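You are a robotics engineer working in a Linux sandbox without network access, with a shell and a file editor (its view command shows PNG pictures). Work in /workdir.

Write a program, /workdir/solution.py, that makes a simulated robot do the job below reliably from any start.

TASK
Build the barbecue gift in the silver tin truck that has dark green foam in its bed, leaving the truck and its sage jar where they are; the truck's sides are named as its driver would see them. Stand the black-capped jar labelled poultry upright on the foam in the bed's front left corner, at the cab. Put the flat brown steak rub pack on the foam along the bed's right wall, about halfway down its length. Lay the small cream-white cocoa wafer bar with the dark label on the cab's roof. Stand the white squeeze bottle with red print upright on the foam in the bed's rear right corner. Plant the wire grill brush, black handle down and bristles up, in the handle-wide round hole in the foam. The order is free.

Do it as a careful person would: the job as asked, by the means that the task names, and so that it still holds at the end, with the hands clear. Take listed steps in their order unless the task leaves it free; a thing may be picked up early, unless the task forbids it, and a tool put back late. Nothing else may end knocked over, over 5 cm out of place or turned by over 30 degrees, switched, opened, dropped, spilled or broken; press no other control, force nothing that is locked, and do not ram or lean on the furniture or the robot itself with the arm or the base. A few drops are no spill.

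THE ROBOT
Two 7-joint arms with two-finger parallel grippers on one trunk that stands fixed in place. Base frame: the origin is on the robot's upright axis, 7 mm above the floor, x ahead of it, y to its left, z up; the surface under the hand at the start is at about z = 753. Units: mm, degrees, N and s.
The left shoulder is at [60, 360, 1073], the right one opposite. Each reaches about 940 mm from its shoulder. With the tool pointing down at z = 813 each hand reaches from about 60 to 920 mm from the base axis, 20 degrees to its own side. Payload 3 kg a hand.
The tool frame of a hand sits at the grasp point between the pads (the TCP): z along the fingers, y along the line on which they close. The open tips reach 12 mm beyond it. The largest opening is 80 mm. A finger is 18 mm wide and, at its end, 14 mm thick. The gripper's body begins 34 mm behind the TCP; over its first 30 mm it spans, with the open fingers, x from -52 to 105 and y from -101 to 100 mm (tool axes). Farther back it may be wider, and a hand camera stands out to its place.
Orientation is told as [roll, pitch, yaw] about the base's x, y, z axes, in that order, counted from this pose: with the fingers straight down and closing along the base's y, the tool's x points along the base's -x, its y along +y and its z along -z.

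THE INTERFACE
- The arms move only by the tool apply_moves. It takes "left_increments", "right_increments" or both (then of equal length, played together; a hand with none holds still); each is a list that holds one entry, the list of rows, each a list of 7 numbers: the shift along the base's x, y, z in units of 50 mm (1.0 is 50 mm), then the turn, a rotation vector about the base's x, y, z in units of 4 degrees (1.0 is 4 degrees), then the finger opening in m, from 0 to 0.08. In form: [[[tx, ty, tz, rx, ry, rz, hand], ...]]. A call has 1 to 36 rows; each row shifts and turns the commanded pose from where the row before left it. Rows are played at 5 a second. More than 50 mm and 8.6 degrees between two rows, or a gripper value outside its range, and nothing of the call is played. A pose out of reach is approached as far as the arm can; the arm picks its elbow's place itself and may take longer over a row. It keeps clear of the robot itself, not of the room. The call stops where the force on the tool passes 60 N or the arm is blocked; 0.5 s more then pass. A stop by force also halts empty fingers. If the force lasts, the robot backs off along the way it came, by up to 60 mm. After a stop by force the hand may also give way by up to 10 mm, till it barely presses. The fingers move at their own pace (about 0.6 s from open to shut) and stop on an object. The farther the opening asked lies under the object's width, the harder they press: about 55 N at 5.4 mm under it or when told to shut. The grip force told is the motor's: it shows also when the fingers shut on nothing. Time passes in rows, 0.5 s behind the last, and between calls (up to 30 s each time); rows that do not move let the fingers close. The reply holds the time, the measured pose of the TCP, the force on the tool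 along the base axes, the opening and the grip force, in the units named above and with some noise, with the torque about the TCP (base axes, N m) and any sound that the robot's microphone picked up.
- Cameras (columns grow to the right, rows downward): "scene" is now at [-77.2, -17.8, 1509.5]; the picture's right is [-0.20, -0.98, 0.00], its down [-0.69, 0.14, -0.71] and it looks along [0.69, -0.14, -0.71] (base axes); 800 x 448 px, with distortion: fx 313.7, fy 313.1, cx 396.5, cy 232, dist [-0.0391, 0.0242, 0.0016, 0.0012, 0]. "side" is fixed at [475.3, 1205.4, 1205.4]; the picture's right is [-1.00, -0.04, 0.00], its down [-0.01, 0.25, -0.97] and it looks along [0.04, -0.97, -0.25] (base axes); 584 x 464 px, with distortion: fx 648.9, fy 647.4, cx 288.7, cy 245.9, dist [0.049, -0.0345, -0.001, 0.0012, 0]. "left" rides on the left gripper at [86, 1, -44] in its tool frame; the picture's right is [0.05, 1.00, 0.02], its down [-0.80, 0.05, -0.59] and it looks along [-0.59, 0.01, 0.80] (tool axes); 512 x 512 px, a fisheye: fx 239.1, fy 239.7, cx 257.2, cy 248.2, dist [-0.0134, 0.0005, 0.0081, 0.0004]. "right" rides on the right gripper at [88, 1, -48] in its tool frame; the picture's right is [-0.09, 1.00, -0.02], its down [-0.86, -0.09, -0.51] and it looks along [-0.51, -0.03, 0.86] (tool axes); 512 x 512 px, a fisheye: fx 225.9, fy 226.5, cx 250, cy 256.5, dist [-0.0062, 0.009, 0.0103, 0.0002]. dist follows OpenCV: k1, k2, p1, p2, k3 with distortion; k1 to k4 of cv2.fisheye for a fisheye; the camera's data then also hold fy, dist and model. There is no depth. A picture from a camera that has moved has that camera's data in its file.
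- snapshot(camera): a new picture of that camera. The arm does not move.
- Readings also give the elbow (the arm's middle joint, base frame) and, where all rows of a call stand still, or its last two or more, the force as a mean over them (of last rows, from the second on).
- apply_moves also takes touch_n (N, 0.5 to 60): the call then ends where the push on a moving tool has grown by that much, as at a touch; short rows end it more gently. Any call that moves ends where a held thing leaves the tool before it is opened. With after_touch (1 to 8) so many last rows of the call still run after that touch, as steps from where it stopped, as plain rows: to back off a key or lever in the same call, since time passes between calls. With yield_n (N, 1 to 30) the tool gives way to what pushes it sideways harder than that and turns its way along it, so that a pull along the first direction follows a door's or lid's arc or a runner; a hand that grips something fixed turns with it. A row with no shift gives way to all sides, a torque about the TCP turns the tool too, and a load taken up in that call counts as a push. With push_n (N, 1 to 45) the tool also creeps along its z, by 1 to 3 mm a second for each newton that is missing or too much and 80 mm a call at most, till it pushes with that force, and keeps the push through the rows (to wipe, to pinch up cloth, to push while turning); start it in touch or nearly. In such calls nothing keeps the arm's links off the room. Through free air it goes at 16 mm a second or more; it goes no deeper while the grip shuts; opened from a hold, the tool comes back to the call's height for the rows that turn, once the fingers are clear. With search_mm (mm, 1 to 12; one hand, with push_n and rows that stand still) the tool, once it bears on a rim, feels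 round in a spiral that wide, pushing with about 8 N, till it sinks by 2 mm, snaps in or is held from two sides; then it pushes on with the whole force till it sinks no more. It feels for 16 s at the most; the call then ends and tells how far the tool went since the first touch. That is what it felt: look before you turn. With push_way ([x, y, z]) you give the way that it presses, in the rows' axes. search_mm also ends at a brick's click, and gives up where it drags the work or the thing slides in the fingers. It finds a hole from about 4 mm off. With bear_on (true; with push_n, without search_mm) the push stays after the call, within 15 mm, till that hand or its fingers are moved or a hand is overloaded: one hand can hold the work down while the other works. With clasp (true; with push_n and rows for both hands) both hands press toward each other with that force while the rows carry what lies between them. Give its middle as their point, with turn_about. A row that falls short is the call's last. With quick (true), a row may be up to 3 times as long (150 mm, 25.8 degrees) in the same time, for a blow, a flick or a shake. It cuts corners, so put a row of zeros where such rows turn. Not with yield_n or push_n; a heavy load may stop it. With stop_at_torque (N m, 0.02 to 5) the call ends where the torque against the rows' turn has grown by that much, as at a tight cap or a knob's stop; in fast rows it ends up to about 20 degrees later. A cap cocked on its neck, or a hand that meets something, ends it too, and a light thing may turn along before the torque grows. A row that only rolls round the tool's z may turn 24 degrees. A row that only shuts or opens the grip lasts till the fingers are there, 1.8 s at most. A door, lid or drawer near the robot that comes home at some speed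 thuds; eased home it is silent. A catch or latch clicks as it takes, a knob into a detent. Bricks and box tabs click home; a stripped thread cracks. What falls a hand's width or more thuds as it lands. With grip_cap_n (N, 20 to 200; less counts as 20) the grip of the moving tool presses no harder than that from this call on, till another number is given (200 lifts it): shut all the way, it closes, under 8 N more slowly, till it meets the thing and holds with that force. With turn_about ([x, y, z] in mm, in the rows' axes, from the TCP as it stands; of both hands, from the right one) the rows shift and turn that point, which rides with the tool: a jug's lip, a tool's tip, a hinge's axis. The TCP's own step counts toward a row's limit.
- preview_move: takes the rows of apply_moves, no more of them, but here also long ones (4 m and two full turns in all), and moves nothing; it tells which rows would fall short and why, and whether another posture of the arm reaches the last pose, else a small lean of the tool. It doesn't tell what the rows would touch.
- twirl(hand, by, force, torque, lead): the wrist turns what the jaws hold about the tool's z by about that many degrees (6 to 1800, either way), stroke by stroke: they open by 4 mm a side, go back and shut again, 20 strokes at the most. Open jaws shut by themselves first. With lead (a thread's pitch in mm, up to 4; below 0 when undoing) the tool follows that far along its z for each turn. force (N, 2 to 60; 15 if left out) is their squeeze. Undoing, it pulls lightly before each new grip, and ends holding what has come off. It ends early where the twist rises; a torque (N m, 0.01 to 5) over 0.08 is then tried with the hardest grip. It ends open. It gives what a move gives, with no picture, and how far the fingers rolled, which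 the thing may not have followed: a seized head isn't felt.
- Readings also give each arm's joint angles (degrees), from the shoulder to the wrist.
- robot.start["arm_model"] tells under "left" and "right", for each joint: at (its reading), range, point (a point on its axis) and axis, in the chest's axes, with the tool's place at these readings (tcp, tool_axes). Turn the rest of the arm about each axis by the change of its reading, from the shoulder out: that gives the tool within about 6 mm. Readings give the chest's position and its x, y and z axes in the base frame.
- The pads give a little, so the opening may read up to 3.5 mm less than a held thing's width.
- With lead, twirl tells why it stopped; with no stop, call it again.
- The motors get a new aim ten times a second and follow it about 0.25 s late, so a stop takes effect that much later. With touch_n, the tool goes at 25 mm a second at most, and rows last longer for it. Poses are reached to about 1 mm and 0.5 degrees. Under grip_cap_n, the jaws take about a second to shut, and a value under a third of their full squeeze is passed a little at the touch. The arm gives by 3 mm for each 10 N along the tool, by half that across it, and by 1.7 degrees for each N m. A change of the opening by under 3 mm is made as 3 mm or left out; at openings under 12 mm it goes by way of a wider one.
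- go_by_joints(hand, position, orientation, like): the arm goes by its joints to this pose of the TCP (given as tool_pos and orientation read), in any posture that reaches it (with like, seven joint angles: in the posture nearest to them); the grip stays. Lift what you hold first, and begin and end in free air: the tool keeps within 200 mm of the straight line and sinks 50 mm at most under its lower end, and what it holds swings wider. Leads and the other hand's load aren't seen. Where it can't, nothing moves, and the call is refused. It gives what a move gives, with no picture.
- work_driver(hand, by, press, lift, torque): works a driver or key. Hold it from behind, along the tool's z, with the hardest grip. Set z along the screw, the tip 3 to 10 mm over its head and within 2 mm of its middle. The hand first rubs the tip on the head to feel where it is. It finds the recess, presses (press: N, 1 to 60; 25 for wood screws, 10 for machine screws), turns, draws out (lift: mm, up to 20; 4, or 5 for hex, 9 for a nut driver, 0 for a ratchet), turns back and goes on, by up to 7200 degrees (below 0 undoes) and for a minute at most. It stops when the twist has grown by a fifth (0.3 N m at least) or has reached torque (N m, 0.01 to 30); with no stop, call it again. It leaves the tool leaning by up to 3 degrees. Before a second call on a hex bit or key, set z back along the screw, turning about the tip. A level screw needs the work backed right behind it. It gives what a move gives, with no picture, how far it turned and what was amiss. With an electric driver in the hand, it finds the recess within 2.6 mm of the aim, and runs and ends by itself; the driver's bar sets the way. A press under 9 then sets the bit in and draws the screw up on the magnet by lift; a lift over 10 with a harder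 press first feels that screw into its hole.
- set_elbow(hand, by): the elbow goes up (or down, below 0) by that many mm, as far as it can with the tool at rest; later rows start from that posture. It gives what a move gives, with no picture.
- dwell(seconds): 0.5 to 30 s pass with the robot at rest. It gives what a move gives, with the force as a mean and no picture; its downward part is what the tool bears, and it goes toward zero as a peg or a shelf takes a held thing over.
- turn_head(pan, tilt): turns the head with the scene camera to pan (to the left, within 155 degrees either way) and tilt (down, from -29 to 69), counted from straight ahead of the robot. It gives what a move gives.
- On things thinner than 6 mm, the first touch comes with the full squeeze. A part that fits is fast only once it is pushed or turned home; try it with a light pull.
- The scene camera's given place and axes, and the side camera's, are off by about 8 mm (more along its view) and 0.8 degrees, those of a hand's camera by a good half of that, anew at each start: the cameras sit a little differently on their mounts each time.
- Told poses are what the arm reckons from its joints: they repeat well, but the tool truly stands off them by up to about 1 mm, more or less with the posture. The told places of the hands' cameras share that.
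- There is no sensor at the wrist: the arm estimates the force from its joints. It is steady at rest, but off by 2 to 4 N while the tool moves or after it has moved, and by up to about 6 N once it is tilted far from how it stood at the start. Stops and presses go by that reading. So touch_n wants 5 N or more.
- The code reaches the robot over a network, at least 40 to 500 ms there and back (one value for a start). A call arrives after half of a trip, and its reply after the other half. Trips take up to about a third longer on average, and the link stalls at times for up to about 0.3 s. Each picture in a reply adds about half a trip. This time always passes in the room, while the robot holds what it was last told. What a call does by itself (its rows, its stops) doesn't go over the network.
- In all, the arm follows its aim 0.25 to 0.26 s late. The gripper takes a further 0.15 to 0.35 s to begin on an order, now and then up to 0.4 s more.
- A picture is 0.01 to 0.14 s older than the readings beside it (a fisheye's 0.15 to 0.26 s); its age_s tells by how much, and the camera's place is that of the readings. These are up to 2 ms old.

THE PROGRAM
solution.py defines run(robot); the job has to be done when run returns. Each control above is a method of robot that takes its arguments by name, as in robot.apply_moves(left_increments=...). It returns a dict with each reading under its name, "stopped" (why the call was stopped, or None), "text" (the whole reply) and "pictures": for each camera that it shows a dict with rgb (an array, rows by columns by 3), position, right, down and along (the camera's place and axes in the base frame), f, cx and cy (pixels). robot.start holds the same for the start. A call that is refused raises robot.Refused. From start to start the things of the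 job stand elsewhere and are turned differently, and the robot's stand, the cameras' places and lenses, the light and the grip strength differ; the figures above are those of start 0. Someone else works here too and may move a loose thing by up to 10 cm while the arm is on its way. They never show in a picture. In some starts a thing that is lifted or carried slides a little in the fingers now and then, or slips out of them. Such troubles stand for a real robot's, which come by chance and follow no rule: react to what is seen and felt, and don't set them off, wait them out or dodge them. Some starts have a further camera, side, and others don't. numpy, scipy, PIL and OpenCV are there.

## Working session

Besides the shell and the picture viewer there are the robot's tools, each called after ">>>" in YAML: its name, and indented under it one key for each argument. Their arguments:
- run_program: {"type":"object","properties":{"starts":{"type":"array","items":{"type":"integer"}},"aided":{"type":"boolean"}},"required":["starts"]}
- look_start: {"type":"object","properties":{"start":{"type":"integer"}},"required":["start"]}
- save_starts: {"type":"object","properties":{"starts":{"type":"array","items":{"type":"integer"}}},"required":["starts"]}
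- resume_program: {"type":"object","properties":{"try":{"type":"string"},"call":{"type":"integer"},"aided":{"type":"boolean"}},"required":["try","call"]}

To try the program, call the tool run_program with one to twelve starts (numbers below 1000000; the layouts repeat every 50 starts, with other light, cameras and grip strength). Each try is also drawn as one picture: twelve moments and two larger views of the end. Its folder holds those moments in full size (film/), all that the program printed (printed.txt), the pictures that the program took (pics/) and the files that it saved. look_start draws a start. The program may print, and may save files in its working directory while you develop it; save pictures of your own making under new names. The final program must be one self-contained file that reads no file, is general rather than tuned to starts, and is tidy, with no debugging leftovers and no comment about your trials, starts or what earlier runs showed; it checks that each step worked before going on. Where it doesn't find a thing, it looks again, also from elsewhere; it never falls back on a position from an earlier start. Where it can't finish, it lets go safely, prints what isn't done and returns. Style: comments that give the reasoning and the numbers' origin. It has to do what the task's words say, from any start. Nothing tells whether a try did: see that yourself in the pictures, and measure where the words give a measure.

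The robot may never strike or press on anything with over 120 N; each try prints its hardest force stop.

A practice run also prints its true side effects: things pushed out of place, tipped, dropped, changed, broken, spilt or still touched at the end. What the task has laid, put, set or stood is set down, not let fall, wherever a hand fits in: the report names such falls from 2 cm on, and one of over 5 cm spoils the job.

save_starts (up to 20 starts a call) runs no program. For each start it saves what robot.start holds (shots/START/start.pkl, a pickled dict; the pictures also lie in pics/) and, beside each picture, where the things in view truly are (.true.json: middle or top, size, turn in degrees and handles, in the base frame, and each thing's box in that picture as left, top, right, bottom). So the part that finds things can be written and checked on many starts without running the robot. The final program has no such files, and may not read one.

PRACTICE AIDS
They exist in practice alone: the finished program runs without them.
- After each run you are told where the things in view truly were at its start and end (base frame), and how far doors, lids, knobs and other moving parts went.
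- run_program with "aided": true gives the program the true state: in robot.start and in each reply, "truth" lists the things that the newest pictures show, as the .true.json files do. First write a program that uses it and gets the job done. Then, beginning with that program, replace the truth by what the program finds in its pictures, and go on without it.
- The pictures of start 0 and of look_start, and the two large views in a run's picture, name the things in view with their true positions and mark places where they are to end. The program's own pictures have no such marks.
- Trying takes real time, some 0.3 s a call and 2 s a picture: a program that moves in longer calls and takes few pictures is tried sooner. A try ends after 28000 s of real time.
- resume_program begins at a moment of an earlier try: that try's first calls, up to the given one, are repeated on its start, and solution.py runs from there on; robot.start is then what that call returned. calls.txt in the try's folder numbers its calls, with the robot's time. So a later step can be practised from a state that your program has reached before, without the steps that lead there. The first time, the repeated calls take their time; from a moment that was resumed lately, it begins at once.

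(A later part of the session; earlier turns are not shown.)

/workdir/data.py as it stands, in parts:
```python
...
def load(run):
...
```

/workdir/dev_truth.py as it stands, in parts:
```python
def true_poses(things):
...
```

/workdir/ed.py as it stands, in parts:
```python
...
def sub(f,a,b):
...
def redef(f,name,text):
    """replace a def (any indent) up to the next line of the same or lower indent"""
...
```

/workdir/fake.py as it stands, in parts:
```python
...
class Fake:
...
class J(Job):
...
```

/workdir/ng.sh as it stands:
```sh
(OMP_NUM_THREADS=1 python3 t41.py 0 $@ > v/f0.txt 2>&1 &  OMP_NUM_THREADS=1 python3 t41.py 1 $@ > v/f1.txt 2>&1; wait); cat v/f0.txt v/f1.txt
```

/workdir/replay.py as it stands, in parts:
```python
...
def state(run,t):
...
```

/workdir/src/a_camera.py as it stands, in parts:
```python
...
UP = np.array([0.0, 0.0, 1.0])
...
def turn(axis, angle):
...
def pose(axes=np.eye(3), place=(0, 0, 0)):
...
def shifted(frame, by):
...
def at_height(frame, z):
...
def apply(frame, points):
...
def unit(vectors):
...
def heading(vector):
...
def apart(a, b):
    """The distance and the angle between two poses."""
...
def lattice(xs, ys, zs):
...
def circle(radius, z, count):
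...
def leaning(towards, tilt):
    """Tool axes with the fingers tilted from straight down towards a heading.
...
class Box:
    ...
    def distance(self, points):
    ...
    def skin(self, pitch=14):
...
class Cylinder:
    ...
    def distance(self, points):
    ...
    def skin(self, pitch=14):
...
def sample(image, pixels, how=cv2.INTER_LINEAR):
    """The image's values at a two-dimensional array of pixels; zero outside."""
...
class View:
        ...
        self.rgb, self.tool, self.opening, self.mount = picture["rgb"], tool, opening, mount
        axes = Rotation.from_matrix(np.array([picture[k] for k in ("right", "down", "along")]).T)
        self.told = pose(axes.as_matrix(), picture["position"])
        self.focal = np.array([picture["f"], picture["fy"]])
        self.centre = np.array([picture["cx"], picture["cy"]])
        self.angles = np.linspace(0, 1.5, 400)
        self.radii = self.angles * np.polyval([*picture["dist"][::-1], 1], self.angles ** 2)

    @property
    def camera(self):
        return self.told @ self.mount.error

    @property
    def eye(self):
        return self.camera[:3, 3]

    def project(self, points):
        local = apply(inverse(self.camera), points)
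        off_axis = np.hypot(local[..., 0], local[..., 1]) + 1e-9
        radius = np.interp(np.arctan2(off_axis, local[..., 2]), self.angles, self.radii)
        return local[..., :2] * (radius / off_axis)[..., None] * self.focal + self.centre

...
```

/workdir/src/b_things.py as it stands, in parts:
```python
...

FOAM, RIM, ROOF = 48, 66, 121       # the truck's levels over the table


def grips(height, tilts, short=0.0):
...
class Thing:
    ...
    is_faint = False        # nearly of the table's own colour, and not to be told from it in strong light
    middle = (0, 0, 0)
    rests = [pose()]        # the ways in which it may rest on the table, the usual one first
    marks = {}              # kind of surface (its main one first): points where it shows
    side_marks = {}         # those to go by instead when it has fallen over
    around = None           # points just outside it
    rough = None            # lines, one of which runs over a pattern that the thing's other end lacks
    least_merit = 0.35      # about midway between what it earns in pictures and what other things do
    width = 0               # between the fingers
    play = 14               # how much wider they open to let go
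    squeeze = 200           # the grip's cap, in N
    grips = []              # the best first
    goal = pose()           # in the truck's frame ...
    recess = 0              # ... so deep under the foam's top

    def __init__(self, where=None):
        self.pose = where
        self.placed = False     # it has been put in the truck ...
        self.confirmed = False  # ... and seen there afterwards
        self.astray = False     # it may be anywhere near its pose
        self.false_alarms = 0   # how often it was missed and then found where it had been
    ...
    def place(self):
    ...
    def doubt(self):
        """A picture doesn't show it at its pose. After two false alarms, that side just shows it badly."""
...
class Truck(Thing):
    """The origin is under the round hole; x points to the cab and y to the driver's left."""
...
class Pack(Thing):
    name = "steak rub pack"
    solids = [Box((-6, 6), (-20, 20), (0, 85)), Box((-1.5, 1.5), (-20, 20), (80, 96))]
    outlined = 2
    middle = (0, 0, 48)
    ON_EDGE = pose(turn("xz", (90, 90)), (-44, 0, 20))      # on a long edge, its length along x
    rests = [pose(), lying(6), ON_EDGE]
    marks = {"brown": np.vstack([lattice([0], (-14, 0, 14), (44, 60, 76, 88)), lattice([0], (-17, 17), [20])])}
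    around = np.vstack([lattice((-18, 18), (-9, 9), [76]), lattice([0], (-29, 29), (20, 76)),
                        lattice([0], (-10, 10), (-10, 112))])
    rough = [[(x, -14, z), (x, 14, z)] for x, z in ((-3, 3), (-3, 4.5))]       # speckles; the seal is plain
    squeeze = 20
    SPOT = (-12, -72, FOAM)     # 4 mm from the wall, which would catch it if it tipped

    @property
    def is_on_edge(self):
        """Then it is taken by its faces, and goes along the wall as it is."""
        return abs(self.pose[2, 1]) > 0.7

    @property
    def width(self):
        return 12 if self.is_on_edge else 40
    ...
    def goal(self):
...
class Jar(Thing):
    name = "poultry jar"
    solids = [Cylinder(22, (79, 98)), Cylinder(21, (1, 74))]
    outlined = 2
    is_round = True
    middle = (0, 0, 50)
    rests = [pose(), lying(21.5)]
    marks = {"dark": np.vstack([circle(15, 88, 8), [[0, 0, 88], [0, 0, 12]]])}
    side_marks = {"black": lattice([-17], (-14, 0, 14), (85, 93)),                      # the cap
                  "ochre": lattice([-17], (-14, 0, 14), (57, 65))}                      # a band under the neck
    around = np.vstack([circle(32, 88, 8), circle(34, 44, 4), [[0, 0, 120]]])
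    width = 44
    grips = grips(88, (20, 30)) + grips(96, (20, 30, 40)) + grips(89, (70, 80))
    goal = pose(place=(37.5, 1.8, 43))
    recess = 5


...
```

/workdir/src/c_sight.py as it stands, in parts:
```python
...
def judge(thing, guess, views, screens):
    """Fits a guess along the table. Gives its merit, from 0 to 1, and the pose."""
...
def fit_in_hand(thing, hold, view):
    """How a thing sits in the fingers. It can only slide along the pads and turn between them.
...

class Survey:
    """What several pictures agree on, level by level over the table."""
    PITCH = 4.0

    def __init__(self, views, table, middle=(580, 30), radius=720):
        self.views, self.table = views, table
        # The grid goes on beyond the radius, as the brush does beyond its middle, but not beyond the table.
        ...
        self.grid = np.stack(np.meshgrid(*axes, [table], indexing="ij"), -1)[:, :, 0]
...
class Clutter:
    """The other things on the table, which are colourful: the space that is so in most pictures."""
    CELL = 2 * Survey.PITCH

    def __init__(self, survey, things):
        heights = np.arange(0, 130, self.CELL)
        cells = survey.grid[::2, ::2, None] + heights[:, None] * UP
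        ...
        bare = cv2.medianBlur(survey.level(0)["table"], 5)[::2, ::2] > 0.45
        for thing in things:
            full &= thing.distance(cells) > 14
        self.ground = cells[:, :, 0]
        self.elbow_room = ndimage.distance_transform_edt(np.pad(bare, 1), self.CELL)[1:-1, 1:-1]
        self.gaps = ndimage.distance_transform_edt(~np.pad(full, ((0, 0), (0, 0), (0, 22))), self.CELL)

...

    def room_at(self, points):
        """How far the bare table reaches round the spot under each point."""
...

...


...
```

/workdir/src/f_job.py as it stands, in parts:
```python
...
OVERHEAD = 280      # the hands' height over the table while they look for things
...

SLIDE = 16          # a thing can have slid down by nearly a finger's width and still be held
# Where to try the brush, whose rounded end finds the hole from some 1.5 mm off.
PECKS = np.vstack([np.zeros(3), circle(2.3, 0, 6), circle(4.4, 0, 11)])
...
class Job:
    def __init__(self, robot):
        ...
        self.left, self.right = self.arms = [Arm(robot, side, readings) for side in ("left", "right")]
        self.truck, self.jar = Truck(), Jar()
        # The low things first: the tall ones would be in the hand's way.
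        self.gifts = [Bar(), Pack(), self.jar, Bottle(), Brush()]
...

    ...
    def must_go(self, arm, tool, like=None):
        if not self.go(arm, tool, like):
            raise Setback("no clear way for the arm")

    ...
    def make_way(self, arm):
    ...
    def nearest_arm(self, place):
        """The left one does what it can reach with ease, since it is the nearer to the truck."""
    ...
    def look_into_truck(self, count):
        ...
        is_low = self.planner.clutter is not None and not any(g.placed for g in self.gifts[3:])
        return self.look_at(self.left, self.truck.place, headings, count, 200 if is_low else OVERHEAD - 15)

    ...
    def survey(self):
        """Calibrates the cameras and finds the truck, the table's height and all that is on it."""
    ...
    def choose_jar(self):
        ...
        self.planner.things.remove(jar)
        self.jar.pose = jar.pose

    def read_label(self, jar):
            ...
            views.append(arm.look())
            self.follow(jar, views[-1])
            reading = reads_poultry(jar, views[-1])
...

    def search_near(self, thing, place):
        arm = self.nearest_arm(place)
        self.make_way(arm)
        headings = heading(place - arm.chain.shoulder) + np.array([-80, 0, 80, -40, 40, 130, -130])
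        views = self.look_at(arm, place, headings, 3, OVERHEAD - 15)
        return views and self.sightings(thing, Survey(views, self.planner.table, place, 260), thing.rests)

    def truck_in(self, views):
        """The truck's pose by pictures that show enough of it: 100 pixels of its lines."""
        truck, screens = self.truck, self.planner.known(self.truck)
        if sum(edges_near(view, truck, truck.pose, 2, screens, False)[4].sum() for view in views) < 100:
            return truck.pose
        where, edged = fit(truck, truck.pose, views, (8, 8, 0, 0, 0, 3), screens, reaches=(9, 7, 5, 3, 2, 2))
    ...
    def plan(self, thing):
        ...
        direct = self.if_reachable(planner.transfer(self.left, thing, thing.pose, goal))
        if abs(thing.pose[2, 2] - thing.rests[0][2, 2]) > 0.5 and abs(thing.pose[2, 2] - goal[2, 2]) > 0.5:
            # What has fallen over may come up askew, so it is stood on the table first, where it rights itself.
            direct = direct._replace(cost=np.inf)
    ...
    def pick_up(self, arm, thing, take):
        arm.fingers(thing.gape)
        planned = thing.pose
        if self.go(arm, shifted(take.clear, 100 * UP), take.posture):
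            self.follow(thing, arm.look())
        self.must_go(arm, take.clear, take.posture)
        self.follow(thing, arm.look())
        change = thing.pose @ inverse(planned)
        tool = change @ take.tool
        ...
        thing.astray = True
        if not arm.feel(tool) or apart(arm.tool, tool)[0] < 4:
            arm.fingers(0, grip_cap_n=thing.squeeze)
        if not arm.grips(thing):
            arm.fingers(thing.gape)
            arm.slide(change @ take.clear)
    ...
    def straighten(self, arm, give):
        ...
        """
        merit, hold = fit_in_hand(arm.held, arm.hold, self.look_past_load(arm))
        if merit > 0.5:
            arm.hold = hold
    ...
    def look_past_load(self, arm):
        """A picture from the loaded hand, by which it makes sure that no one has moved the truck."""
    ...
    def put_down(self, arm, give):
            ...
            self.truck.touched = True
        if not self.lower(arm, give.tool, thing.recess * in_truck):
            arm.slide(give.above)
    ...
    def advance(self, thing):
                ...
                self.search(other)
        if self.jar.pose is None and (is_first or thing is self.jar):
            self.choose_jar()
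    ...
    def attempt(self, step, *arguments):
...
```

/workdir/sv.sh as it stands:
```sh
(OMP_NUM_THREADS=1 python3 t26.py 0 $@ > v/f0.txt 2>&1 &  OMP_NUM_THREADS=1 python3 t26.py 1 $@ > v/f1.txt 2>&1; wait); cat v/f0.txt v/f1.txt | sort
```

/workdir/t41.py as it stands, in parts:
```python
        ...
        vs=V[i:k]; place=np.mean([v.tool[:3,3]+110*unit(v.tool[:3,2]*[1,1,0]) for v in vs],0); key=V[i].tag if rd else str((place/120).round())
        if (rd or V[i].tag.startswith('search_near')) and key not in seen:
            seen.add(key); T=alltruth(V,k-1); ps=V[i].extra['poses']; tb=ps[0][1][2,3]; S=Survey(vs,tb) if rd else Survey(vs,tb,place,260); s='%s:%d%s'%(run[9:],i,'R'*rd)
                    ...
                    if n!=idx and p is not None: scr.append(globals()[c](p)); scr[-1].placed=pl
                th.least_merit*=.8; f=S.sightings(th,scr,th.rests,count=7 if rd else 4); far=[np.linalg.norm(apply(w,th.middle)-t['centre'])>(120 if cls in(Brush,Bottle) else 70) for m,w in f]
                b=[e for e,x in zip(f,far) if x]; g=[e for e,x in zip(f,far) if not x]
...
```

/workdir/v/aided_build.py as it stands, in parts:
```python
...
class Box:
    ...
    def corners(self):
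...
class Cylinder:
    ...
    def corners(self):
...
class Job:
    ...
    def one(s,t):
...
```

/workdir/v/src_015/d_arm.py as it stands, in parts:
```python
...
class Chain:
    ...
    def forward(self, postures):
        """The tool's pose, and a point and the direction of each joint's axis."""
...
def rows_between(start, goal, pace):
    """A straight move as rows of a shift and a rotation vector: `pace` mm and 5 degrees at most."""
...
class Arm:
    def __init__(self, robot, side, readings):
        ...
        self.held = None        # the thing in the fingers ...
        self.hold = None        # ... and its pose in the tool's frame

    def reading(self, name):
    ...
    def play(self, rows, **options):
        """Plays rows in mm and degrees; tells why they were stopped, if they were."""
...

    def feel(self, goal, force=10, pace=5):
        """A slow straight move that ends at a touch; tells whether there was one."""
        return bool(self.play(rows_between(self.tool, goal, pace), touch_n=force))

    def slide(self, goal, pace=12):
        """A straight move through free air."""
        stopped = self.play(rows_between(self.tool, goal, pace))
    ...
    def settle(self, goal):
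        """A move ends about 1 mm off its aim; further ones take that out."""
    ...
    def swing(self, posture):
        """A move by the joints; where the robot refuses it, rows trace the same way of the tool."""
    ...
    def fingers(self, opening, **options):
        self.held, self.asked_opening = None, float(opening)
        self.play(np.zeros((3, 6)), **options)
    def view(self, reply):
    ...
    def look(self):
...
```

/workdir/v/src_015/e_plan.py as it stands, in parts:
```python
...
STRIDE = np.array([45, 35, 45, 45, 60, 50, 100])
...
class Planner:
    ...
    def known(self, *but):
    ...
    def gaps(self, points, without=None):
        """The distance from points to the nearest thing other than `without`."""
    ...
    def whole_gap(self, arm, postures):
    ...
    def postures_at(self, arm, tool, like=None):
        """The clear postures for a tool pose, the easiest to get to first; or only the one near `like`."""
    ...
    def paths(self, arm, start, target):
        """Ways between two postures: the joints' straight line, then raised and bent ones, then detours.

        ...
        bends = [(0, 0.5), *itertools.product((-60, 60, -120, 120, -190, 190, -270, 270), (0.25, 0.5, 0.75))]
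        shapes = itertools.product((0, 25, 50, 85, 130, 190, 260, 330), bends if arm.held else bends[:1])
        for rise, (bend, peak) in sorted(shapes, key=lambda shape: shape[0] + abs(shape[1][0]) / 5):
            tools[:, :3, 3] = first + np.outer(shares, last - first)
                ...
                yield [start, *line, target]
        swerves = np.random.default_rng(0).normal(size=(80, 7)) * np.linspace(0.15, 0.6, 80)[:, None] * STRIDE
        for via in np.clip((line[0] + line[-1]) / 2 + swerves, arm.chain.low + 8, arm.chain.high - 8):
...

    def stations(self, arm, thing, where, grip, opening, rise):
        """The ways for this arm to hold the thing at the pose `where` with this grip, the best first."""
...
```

```bash
cd /workdir && python3 - <<'E'
from ed import *
# --- arm
redef(D,'feel','''
    def feel(self, goal, force=10, pace=5):
        """A slow straight move that ends at a touch; tells whether there was one."""
        pace = max(pace, apart(self.tool, goal)[0] / 35)    # one call, since each counts the force from its start
        return bool(self.play(rows_between(self.tool, goal, pace), touch_n=force)) or apart(self.tool, goal)[0] > 4
''')
sub(D,'''        self.hold = None        # ... and its pose in the tool's frame
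''','''        self.hold = None        # ... its pose in the tool's frame ...
        self.hold_view = None   # ... and the picture in which that was measured, if it was
''')
sub(D,'''        self.held, self.asked_opening = None, float(opening)''','''        self.held, self.hold_view, self.asked_opening = None, None, float(opening)''')
open(D,'a').write('''
    def hold_has_changed(self):
        return self.hold_view is not None and stem_shift(self.hold, self.hold_view, self.look()) > 0.5
''')
# --- sight
sub(C,'''class Survey:''','''def stem_shift(hold, before, after):
    """How far the held brush's stem seems to have moved between two pictures; its foot moves 5 times as far."""
    pitch, rim = 0.3, 8
    points = apply(hold, lattice([0], pitch * np.arange(-40, 40), np.arange(160, 200, pitch))).reshape(80, -1, 3)
    patches = [sample(view.shades, before.project(apply(before.tool, points))).mean(2) for view in (before, after)]
    old, new = (patch - cv2.GaussianBlur(patch, (0, 0), 3) for patch in patches)
    best = cv2.minMaxLoc(cv2.matchTemplate(old, new[rim:-rim, rim:-rim], cv2.TM_CCOEFF_NORMED))[3]
    return pitch * np.linalg.norm(np.subtract(best, rim))


class Survey:''')
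sub(C,'''    CELL = 2 * Survey.PITCH
''','''    CELL = 2 * Survey.PITCH
    # The far right of the table has a black glue gun and a clear glass of glue sticks, which no colour gives away.
    GLUE_CORNER = Box((570, 900), (-1000, -470), (-1, 115))
''')
sub(C,'''        for thing in things:
            full &= thing.distance(cells) > 14
''','''        for thing in things:
            full &= thing.distance(cells) > 14
        full |= self.GLUE_CORNER.distance(cells - survey.table * UP) < 0
''')
sub(C,'''    def room_at(self, points):''','''    def share_under(self, points):
        """The share of the points that are over clutter."""
        return np.mean(self.distance(points * [1, 1, 0]) < self.CELL)

    def room_at(self, points):''')
# --- things
sub(B,'''    solids = [Box((-6, 6), (-20, 20), (0, 85)),''','''    solids = [Box((-5.5, 5.5), (-20, 20), (0, 85)),''')
sub(B,'''    SPOT = (-12, -72, FOAM)     # 4 mm from the wall, which would catch it if it tipped
''','''    step_back = 160             # from straight above, its glossy faces just mirror the table
    most_slide = 11             # with 14 mm it would stand on the wall
    SPOT = (-12, -70, FOAM)     # 6 mm from the wall
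''')
sub(B,'''    width = 0               # between the fingers
''','''    step_back = 0           # how far the hand draws back for its first look before it takes the thing
    width = 0               # between the fingers
''')
sub(B,'''    grips = []              # the best first
''','''    most_slide = SLIDE      # a touch so much too early still counts as standing in its place
    grips = []              # the best first
''')
sub(B,'''FOAM, RIM, ROOF = 48, 66, 121       # the truck's levels over the table
''','''FOAM, RIM, ROOF = 48, 66, 121       # the truck's levels over the table
SLIDE = 16                          # a thing can slide down by nearly a finger's width and still be held
''')
sub(B,'''    width = 44
''','''    least_merit = 0.33
    width = 44
''')
# --- planner
s=open(E).read(); a=s.index("        swerves = np.random"); b=s.index("    def stations(")
s=s[:a]+'''
    def detours(self, arm, start, target, knots_along):
        """Ways found at random: from each end, clear steps are added on till two of them can be joined."""
        random, trees = np.random.default_rng(0), ([[start]], [[target]])
        for k in range(600):
            grown, other = trees[k % 2], trees[1 - k % 2]
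            way = grown[random.integers(len(grown))]
            new = np.clip(way[-1] + 0.3 * STRIDE * random.normal(size=7), arm.chain.low + 8, arm.chain.high - 8)
            if knots_along([way[-1], new]):
                grown.append(way + [new])
                whole = grown[-1] + min(other, key=lambda rest: np.abs(rest[-1] - new).sum())[::-1]
                yield whole[::-1] if k % 2 else whole

    def path(self, arm, target, is_tight):
        """Postures that lead clear of everything to the target, or None."""
        def knots_along(corners):
            knots = corners[:1]
            for corner in corners[1:]:
                strides = (np.abs(corner - knots[-1]) / STRIDE).max()
                if strides > 0.005:
                    knots += list(np.linspace(knots[-1], corner, int(strides) + 2)[1:])
            fine = np.vstack([np.linspace(a, b, 16) for a, b in zip(knots, knots[1:])] + corners[-1:])
            # Near an end that has less room than is wanted, most of what that end has will do.
            from_ends = np.linalg.norm(arm.chain.forward(fine)[0][:, None, :3, 3] - end_places, axis=2)
            need = np.minimum(room, (np.minimum(end_gaps, 0.75 * end_gaps) - 1 + 0.1 * from_ends).min(1))
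            is_clear = all((self.whole_gap(arm, fine[::step]) >= need[::step]).all() for step in (6, 1))
            return knots[1:] if is_clear else None

        ends, room = np.array([arm.posture, target]), 18 if is_tight else 30
        end_gaps, end_places = self.whole_gap(arm, ends), arm.chain.forward(ends)[0][:, :3, 3]
        ways = itertools.chain(self.paths(arm, *ends), self.detours(arm, *ends, knots_along) if is_tight else [])
        return next((knots for knots in map(knots_along, ways) if knots is not None), None)

    def route(self, arm, tool, like=None, insist=False):
        """Postures that lead the hand to a pose, or None. If one insists, a tight or winding way will do."""
        postures = self.postures_at(arm, tool, like)[:5]
        paths = (self.path(arm, posture, is_tight) for is_tight in [False] + [True] * insist for posture in postures)
        return next((knots for knots in paths if knots is not None), None)

'''+s[b:]
open(E,'w').write(s)
sub(E,'then raised and bent ones, then detours.','then raised and bent ones.')
sub(E,'''(0, 25, 50, 85, 130, 190, 260, 330), bends if arm.held else bends[:1])
        for rise, (bend, peak) in sorted(shapes, key=lambda shape: shape[0] + abs(shape[1][0]) / 5):''','''(0, 25, 50, 85, 130, 190, 260, 330), bends)
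        bend_cost = 0.2 if arm.held else 3
        for rise, (bend, peak) in sorted(shapes, key=lambda shape: shape[0] + bend_cost * abs(shape[1][0])):''')
# --- job
sub(F,'''SLIDE = 16          # a thing can have slid down by nearly a finger's width and still be held
''','')
redef(F,'go','''
    def go(self, arm, tool, like=None, insist=False):
        """Brings the hand to a pose through free air; tells whether there was a way."""
        knots = self.planner.route(arm, tool, like, insist)
        for knot in knots or []:
            arm.swing(knot)
        return knots is not None
''')
sub(F,'if not self.go(arm, tool, like):','if not self.go(arm, tool, like, insist=True):')
redef(F,'look_at','''
    def look_at(self, arm, place, headings, count, height, short):
        """Pictures of a place from the first `count` headings that the arm can get to."""
        views = []
        for towards in headings:
            # With this tilt the camera is 40 mm ahead of the fingers and looks straight down.
            tool = pose(leaning(towards, 38), (*place[:2], self.planner.table + height))
            if len(views) < count and self.go(arm, shifted(tool, turn("z", towards) @ [-short, 0, 0])):
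                views.append(arm.look())
        return views
''')
sub(F,'200 if is_low else OVERHEAD - 15)','200 if is_low else OVERHEAD - 15, 110)')
redef(F,'sightings','''
    def sightings(self, thing, survey, rests, count=4):
        found = survey.sightings(thing, self.planner.known(thing), rests, count)
        if self.planner.clutter:        # whose stripes and print may mimic a thing
            found = [(merit * (1 - 0.25 * self.planner.clutter.share_under(apply(where, thing.skin()))), where)
                     for merit, where in found]
        return sorted((entry for entry in found if entry[0] > thing.least_merit), key=merit_of, reverse=True)
''')
redef(F,'search_near','''
    def search_near(self, thing, place):
        """Sightings round a place. One hand's camera may be dazzled where the other's is not."""
        for arm in sorted(self.arms, key=lambda arm: arm is not self.nearest_arm(place)):
            self.make_way(arm)
            headings = heading(place - arm.chain.shoulder) + np.array([-80, 0, 80, -40, 40, 130, -130])
            views = self.look_at(arm, place, headings, 3, OVERHEAD - 15, 150)
            found = views and self.sightings(thing, Survey(views, self.planner.table, place, 260), thing.rests)
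            if found:
                return found
        return []
''')
sub(F,'self.follow(jar, views[-1])','self.follow(jar, views[-1:])')
redef(F,'follow','''
    def follow(self, thing, views):
        """Refines a thing's pose by near pictures, and makes sure by the last that no one has moved it."""
        screens = self.planner.known(thing)
        merit, where = judge(thing, thing.pose, views, screens)
        for offset in np.vstack([circle(9, 0, 8), circle(20, 0, 14)]):
            rival = judge(thing, shifted(thing.pose, offset), views, screens)
            if rival[0] > merit + 0.06:
                merit, where = rival
        is_there = judge(thing, where, views[-1:], screens)[0] > 0.8 * thing.least_merit
        if is_there and np.linalg.norm(apply(where, thing.middle) - thing.place) < 8:
            thing.pose = where
        else:
            thing.doubt()
''')
sub(F,'''        planned = thing.pose
        if self.go(arm, shifted(take.clear, 100 * UP), take.posture):
            self.follow(thing, arm.look())
        self.must_go(arm, take.clear, take.posture)
        self.follow(thing, arm.look())
''','''        planned, views = thing.pose, []
        back = thing.step_back * unit(take.tool[:3, 2] * [-1, -1, 0])
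        if any(self.go(arm, shifted(take.clear, way + 100 * UP), take.posture) for way in (back, back + 90 * UP, 0)):
            views.append(arm.look())
            self.follow(thing, views)
        self.must_go(arm, take.clear, take.posture)
        self.follow(thing, views + [arm.look()])
''')
sub(F,'''        if not arm.feel(tool) or apart(arm.tool, tool)[0] < 4:
''','''        arm.feel(tool)
        # Beside a fallen jar or bottle the tips may come down on something flat, and still be deep enough.
        if apart(arm.tool, tool)[0] < (10 if thing.is_round and thing.has_fallen else 4):
''')
sub(B,'''    @property
    def gape(self):''','''    @property
    def has_fallen(self):
        return all(abs(self.pose[2, 2] - other[2, 2]) > 0.5 for other in (self.rests[0], self.goal))

    @property
    def gape(self):''')
sub(F,'''        if abs(thing.pose[2, 2] - thing.rests[0][2, 2]) > 0.5 and abs(thing.pose[2, 2] - goal[2, 2]) > 0.5:
''','''        if thing.has_fallen:
''')
sub(F,'''        merit, hold = fit_in_hand(arm.held, arm.hold, self.look_past_load(arm))
''','''        arm.hold_view = self.look_past_load(arm)
        merit, hold = fit_in_hand(arm.held, arm.hold, arm.hold_view)
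''')
redef(F,'lower','''
    def lower(self, arm, tool, recess=0, most_slide=SLIDE):
        """Brings the held thing down till it is felt to stand; tells whether it does."""
        hover, floor = shifted(tool, (recess + SLIDE) * UP), tool[2, 3] - 10
        if arm.hold_has_changed() or arm.feel(hover) and arm.feel(hover):       # one touch may be the force's drift
            return False
        # 6 N is the least that the arm feels for sure; it takes more to slip over the hole's edge.
        pecks, force = (PECKS, 12) if recess > SLIDE else (PECKS[:1], 6)
        for peck in pecks:
            arm.settle(shifted(hover, peck))
            for _ in range(2):      # an early touch is made sure of
                if arm.tool[2, 3] > tool[2, 3] + 3 and not arm.feel(at_height(arm.tool, floor), force, pace=1.5):
                    return False
            height = arm.tool[2, 3] - tool[2, 3]
            if height < most_slide + recess / 6:
                return True
            hover = shifted(tool, (height + 6) * UP)
            arm.slide(shifted(arm.tool, 6 * UP))
            if arm.hold_has_changed():
                break
        return False
''')
sub(F,'''        if not self.lower(arm, give.tool, thing.recess * in_truck):''','''        if not self.lower(arm, give.tool, *(thing.recess, thing.most_slide) * in_truck):''')
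sub(F,'''        if self.jar.pose is None and (is_first or thing is self.jar):''','''        if not self.is_jar_chosen and (is_first or thing is self.jar):''')
sub(F,'''        self.jar.pose = jar.pose
''','''        self.jar.pose, self.is_jar_chosen = jar.pose, True
''')
sub(F,'''        self.truck, self.jar = Truck(), Jar()
''','''        self.truck, self.jar, self.is_jar_chosen = Truck(), Jar(), False
''')
E
cat > mc.py <<'E'
# Monte-Carlo of fallen things on real clutter maps. mc.py part seed count kinds
from replay import *
import os,io,contextlib
if not os.path.exists('v/lay.pkl'):
    L={}
    for r,V,T in pickle.load(open('v/surv.pkl','rb')):
        k=int(r.split('start')[1])%50
        if k in L: continue
        P=true_poses(list(T.values())); th=[c(P[c.name]) for c in(Truck,Bar,Pack,Jar,Bottle,Brush)]; S=Survey(V,P['truck'][2,3])
        th+=[Jar(w) for m,w in S.sightings(Jar(),th,[pose()],7)]; c=Clutter(S,th); c.gaps=c.gaps.astype(np.float32); L[k]=([t.pose for t in th],c)
    pickle.dump(L,open('v/lay.pkl','wb'))
L=pickle.load(open('v/lay.pkl','rb'))
def case(seed,kinds):
    rng=np.random.default_rng(seed); k=list(L)[seed%len(L)]; n=int(rng.choice(kinds)); j=J(Fake(k)); p=j.planner; poses,p.clutter=L[k]; j.out=[]; j.is_jar_chosen=True
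    for t,w in zip(p.things,poses): t.pose=w
    p.things+=[Jar(w) for w in poses[6:]]; p.table=poses[0][2,3]
    for t in j.gifts[:n]: t.pose=j.truck.pose@t.goal; t.placed=True
    t=j.gifts[n]; src=t.place; moved=rng.random()<0.25
    for _ in range(999):
        rest=t.rests[0 if moved or len(t.rests)==1 else 2 if n==1 and rng.random()<.2 else 1]; rest=shifted(rest,apply(rest,t.middle)*[-1,-1,0])
        spot=src+(0 if moved else rng.random()**2*.8)*(j.truck.place-src)+rng.normal(size=3)*50; spot[2]=p.table
        w=pose(turn('z',heading(poses[5][:3,2])+rng.normal()*35 if n==4 else rng.random()*360),spot)@rest; pts=apply(w,t.skin())
        if p.gaps(pts,t).min()>1 and spot[0]>250 and pts[:,0].min()>150: break
    t.pose=w; return j,t,k
if __name__=='__main__':
  for seed in range(int(sys.argv[2])+int(sys.argv[1]),int(sys.argv[2])+int(sys.argv[3]),2):
    j,t,k=case(seed,[int(c) for c in sys.argv[4]]); t0=time.time(); d='%d L%d %s %s h%d z%d'%(seed,k,t.name.split()[-1],t.place[:2].round(),heading(t.pose[:3,2]),round(t.pose[2,2]+2*abs(t.pose[2,1]))); f=io.StringIO()
    with contextlib.redirect_stdout(f):
        for _ in range(5):
            if not t.placed and f.getvalue().count('Setback')<1: j.attempt(j.advance,t)
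    print('OK ' if t.placed and not f.getvalue() else 'BAD',d,*[o for o in j.out if o[0]!='h'],f.getvalue()[9:30].strip(),'%.0fs'%(time.time()-t0),flush=True)
E
cat > mc.sh <<'E'
(OMP_NUM_THREADS=1 timeout 570 python3 mc.py 0 $@ > v/f0.txt 2>&1 &  OMP_NUM_THREADS=1 timeout 570 python3 mc.py 1 $@ > v/f1.txt 2>&1; wait); cat v/f0.txt v/f1.txt | grep -v '^OK'; cat v/f0.txt v/f1.txt | grep -c '^OK'
E
python3 mc.py 0 0 0 1; sh mc.sh 0 100 01122334
```

```text
Traceback (most recent call last):
  File "/workdir/mc.py", line 30, in <module>
    if not t.placed and f.getvalue().count('Setback')<1: j.attempt(j.advance,t)
                                                         ~~~~~~~~~^^^^^^^^^^^^^
  File "/workdir/src/f_job.py", line 401, in attempt
    step(*arguments)
    ~~~~^^^^^^^^^^^^
  File "/workdir/src/f_job.py", line 385, in advance
    self.carry_out(self.plan(thing))
    ~~~~~~~~~~~~~~^^^^^^^^^^^^^^^^^^
  File "/workdir/src/f_job.py", line 367, in carry_out
    self.put_down(arm, move.give)
    ~~~~~~~~~~~~~^^^^^^^^^^^^^^^^
  File "/workdir/src/f_job.py", line 356, in put_down
    if not self.lower(arm, give.tool, *(thing.recess, thing.most_slide) * in_truck):
                                       ~~~~~~~~~~~~~~~~~~~~~~~~~~~~~~~~~^~~~~~~~~~
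TypeError: can't multiply sequence by non-int of type 'numpy.bool'
Traceback (most recent call last):
  File "/workdir/mc.py", line 30, in <module>
    if not t.placed and f.getvalue().count('Setback')<1: j.attempt(j.advance,t)
                                                         ~~~~~~~~~^^^^^^^^^^^^^
  File "/workdir/src/f_job.py", line 401, in attempt
    step(*arguments)
    ~~~~^^^^^^^^^^^^
  File "/workdir/src/f_job.py", line 385, in advance
    self.carry_out(self.plan(thing))
    ~~~~~~~~~~~~~~^^^^^^^^^^^^^^^^^^
  File "/workdir/src/f_job.py", line 367, in carry_out
    self.put_down(arm, move.give)
    ~~~~~~~~~~~~~^^^^^^^^^^^^^^^^
  File "/workdir/src/f_job.py", line 356, in put_down
    if not self.lower(arm, give.tool, *(thing.recess, thing.most_slide) * in_truck):
                                       ~~~~~~~~~~~~~~~~~~~~~~~~~~~~~~~~~^~~~~~~~~~
TypeError: can't multiply sequence by non-int of type 'numpy.bool'
0
```

```bash
cd /workdir && ls && wc -l src/*.py
```

```text
aided.py
base.py
build.py
cam.py
data.py
dev.py
dev_truth.py
e1.py
e2.py
e3.py
e4.py
e5.py
e6.py
e7.py
e8.py
ed.py
fake.py
fk.sh
labels.py
lg.sh
mc.py
mc.sh
mont.py
ng.sh
pics
replay.py
runs
shots
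show.py
slips.py
solution.py
src
start0
summ.py
sv.sh
t1.py
t10.py
t11.py
t12.py
t13.py
t14.py
t15.py
t16.py
t17.py
t18.py
t19.py
t2.py
t20.py
t21.py
t22.py
t23.py
t24.py
t25.py
t26.py
t27.py
t28.py
t29.py
t3.py
t30.py
t31.py
t32.py
t33.py
t34.py
t35.py
t36.py
t37.py
t38.py
t39.py
t4.py
t40.py
t41.py
t42.py
t5.py
t6.py
t7.py
t8.py
t9.py
v
x_drop.py
x_labels.py
x_t.py
  315 src/a_camera.py
  275 src/b_things.py
  343 src/c_sight.py
  209 src/d_arm.py
  236 src/e_plan.py
  428 src/f_job.py
 1806 total
```

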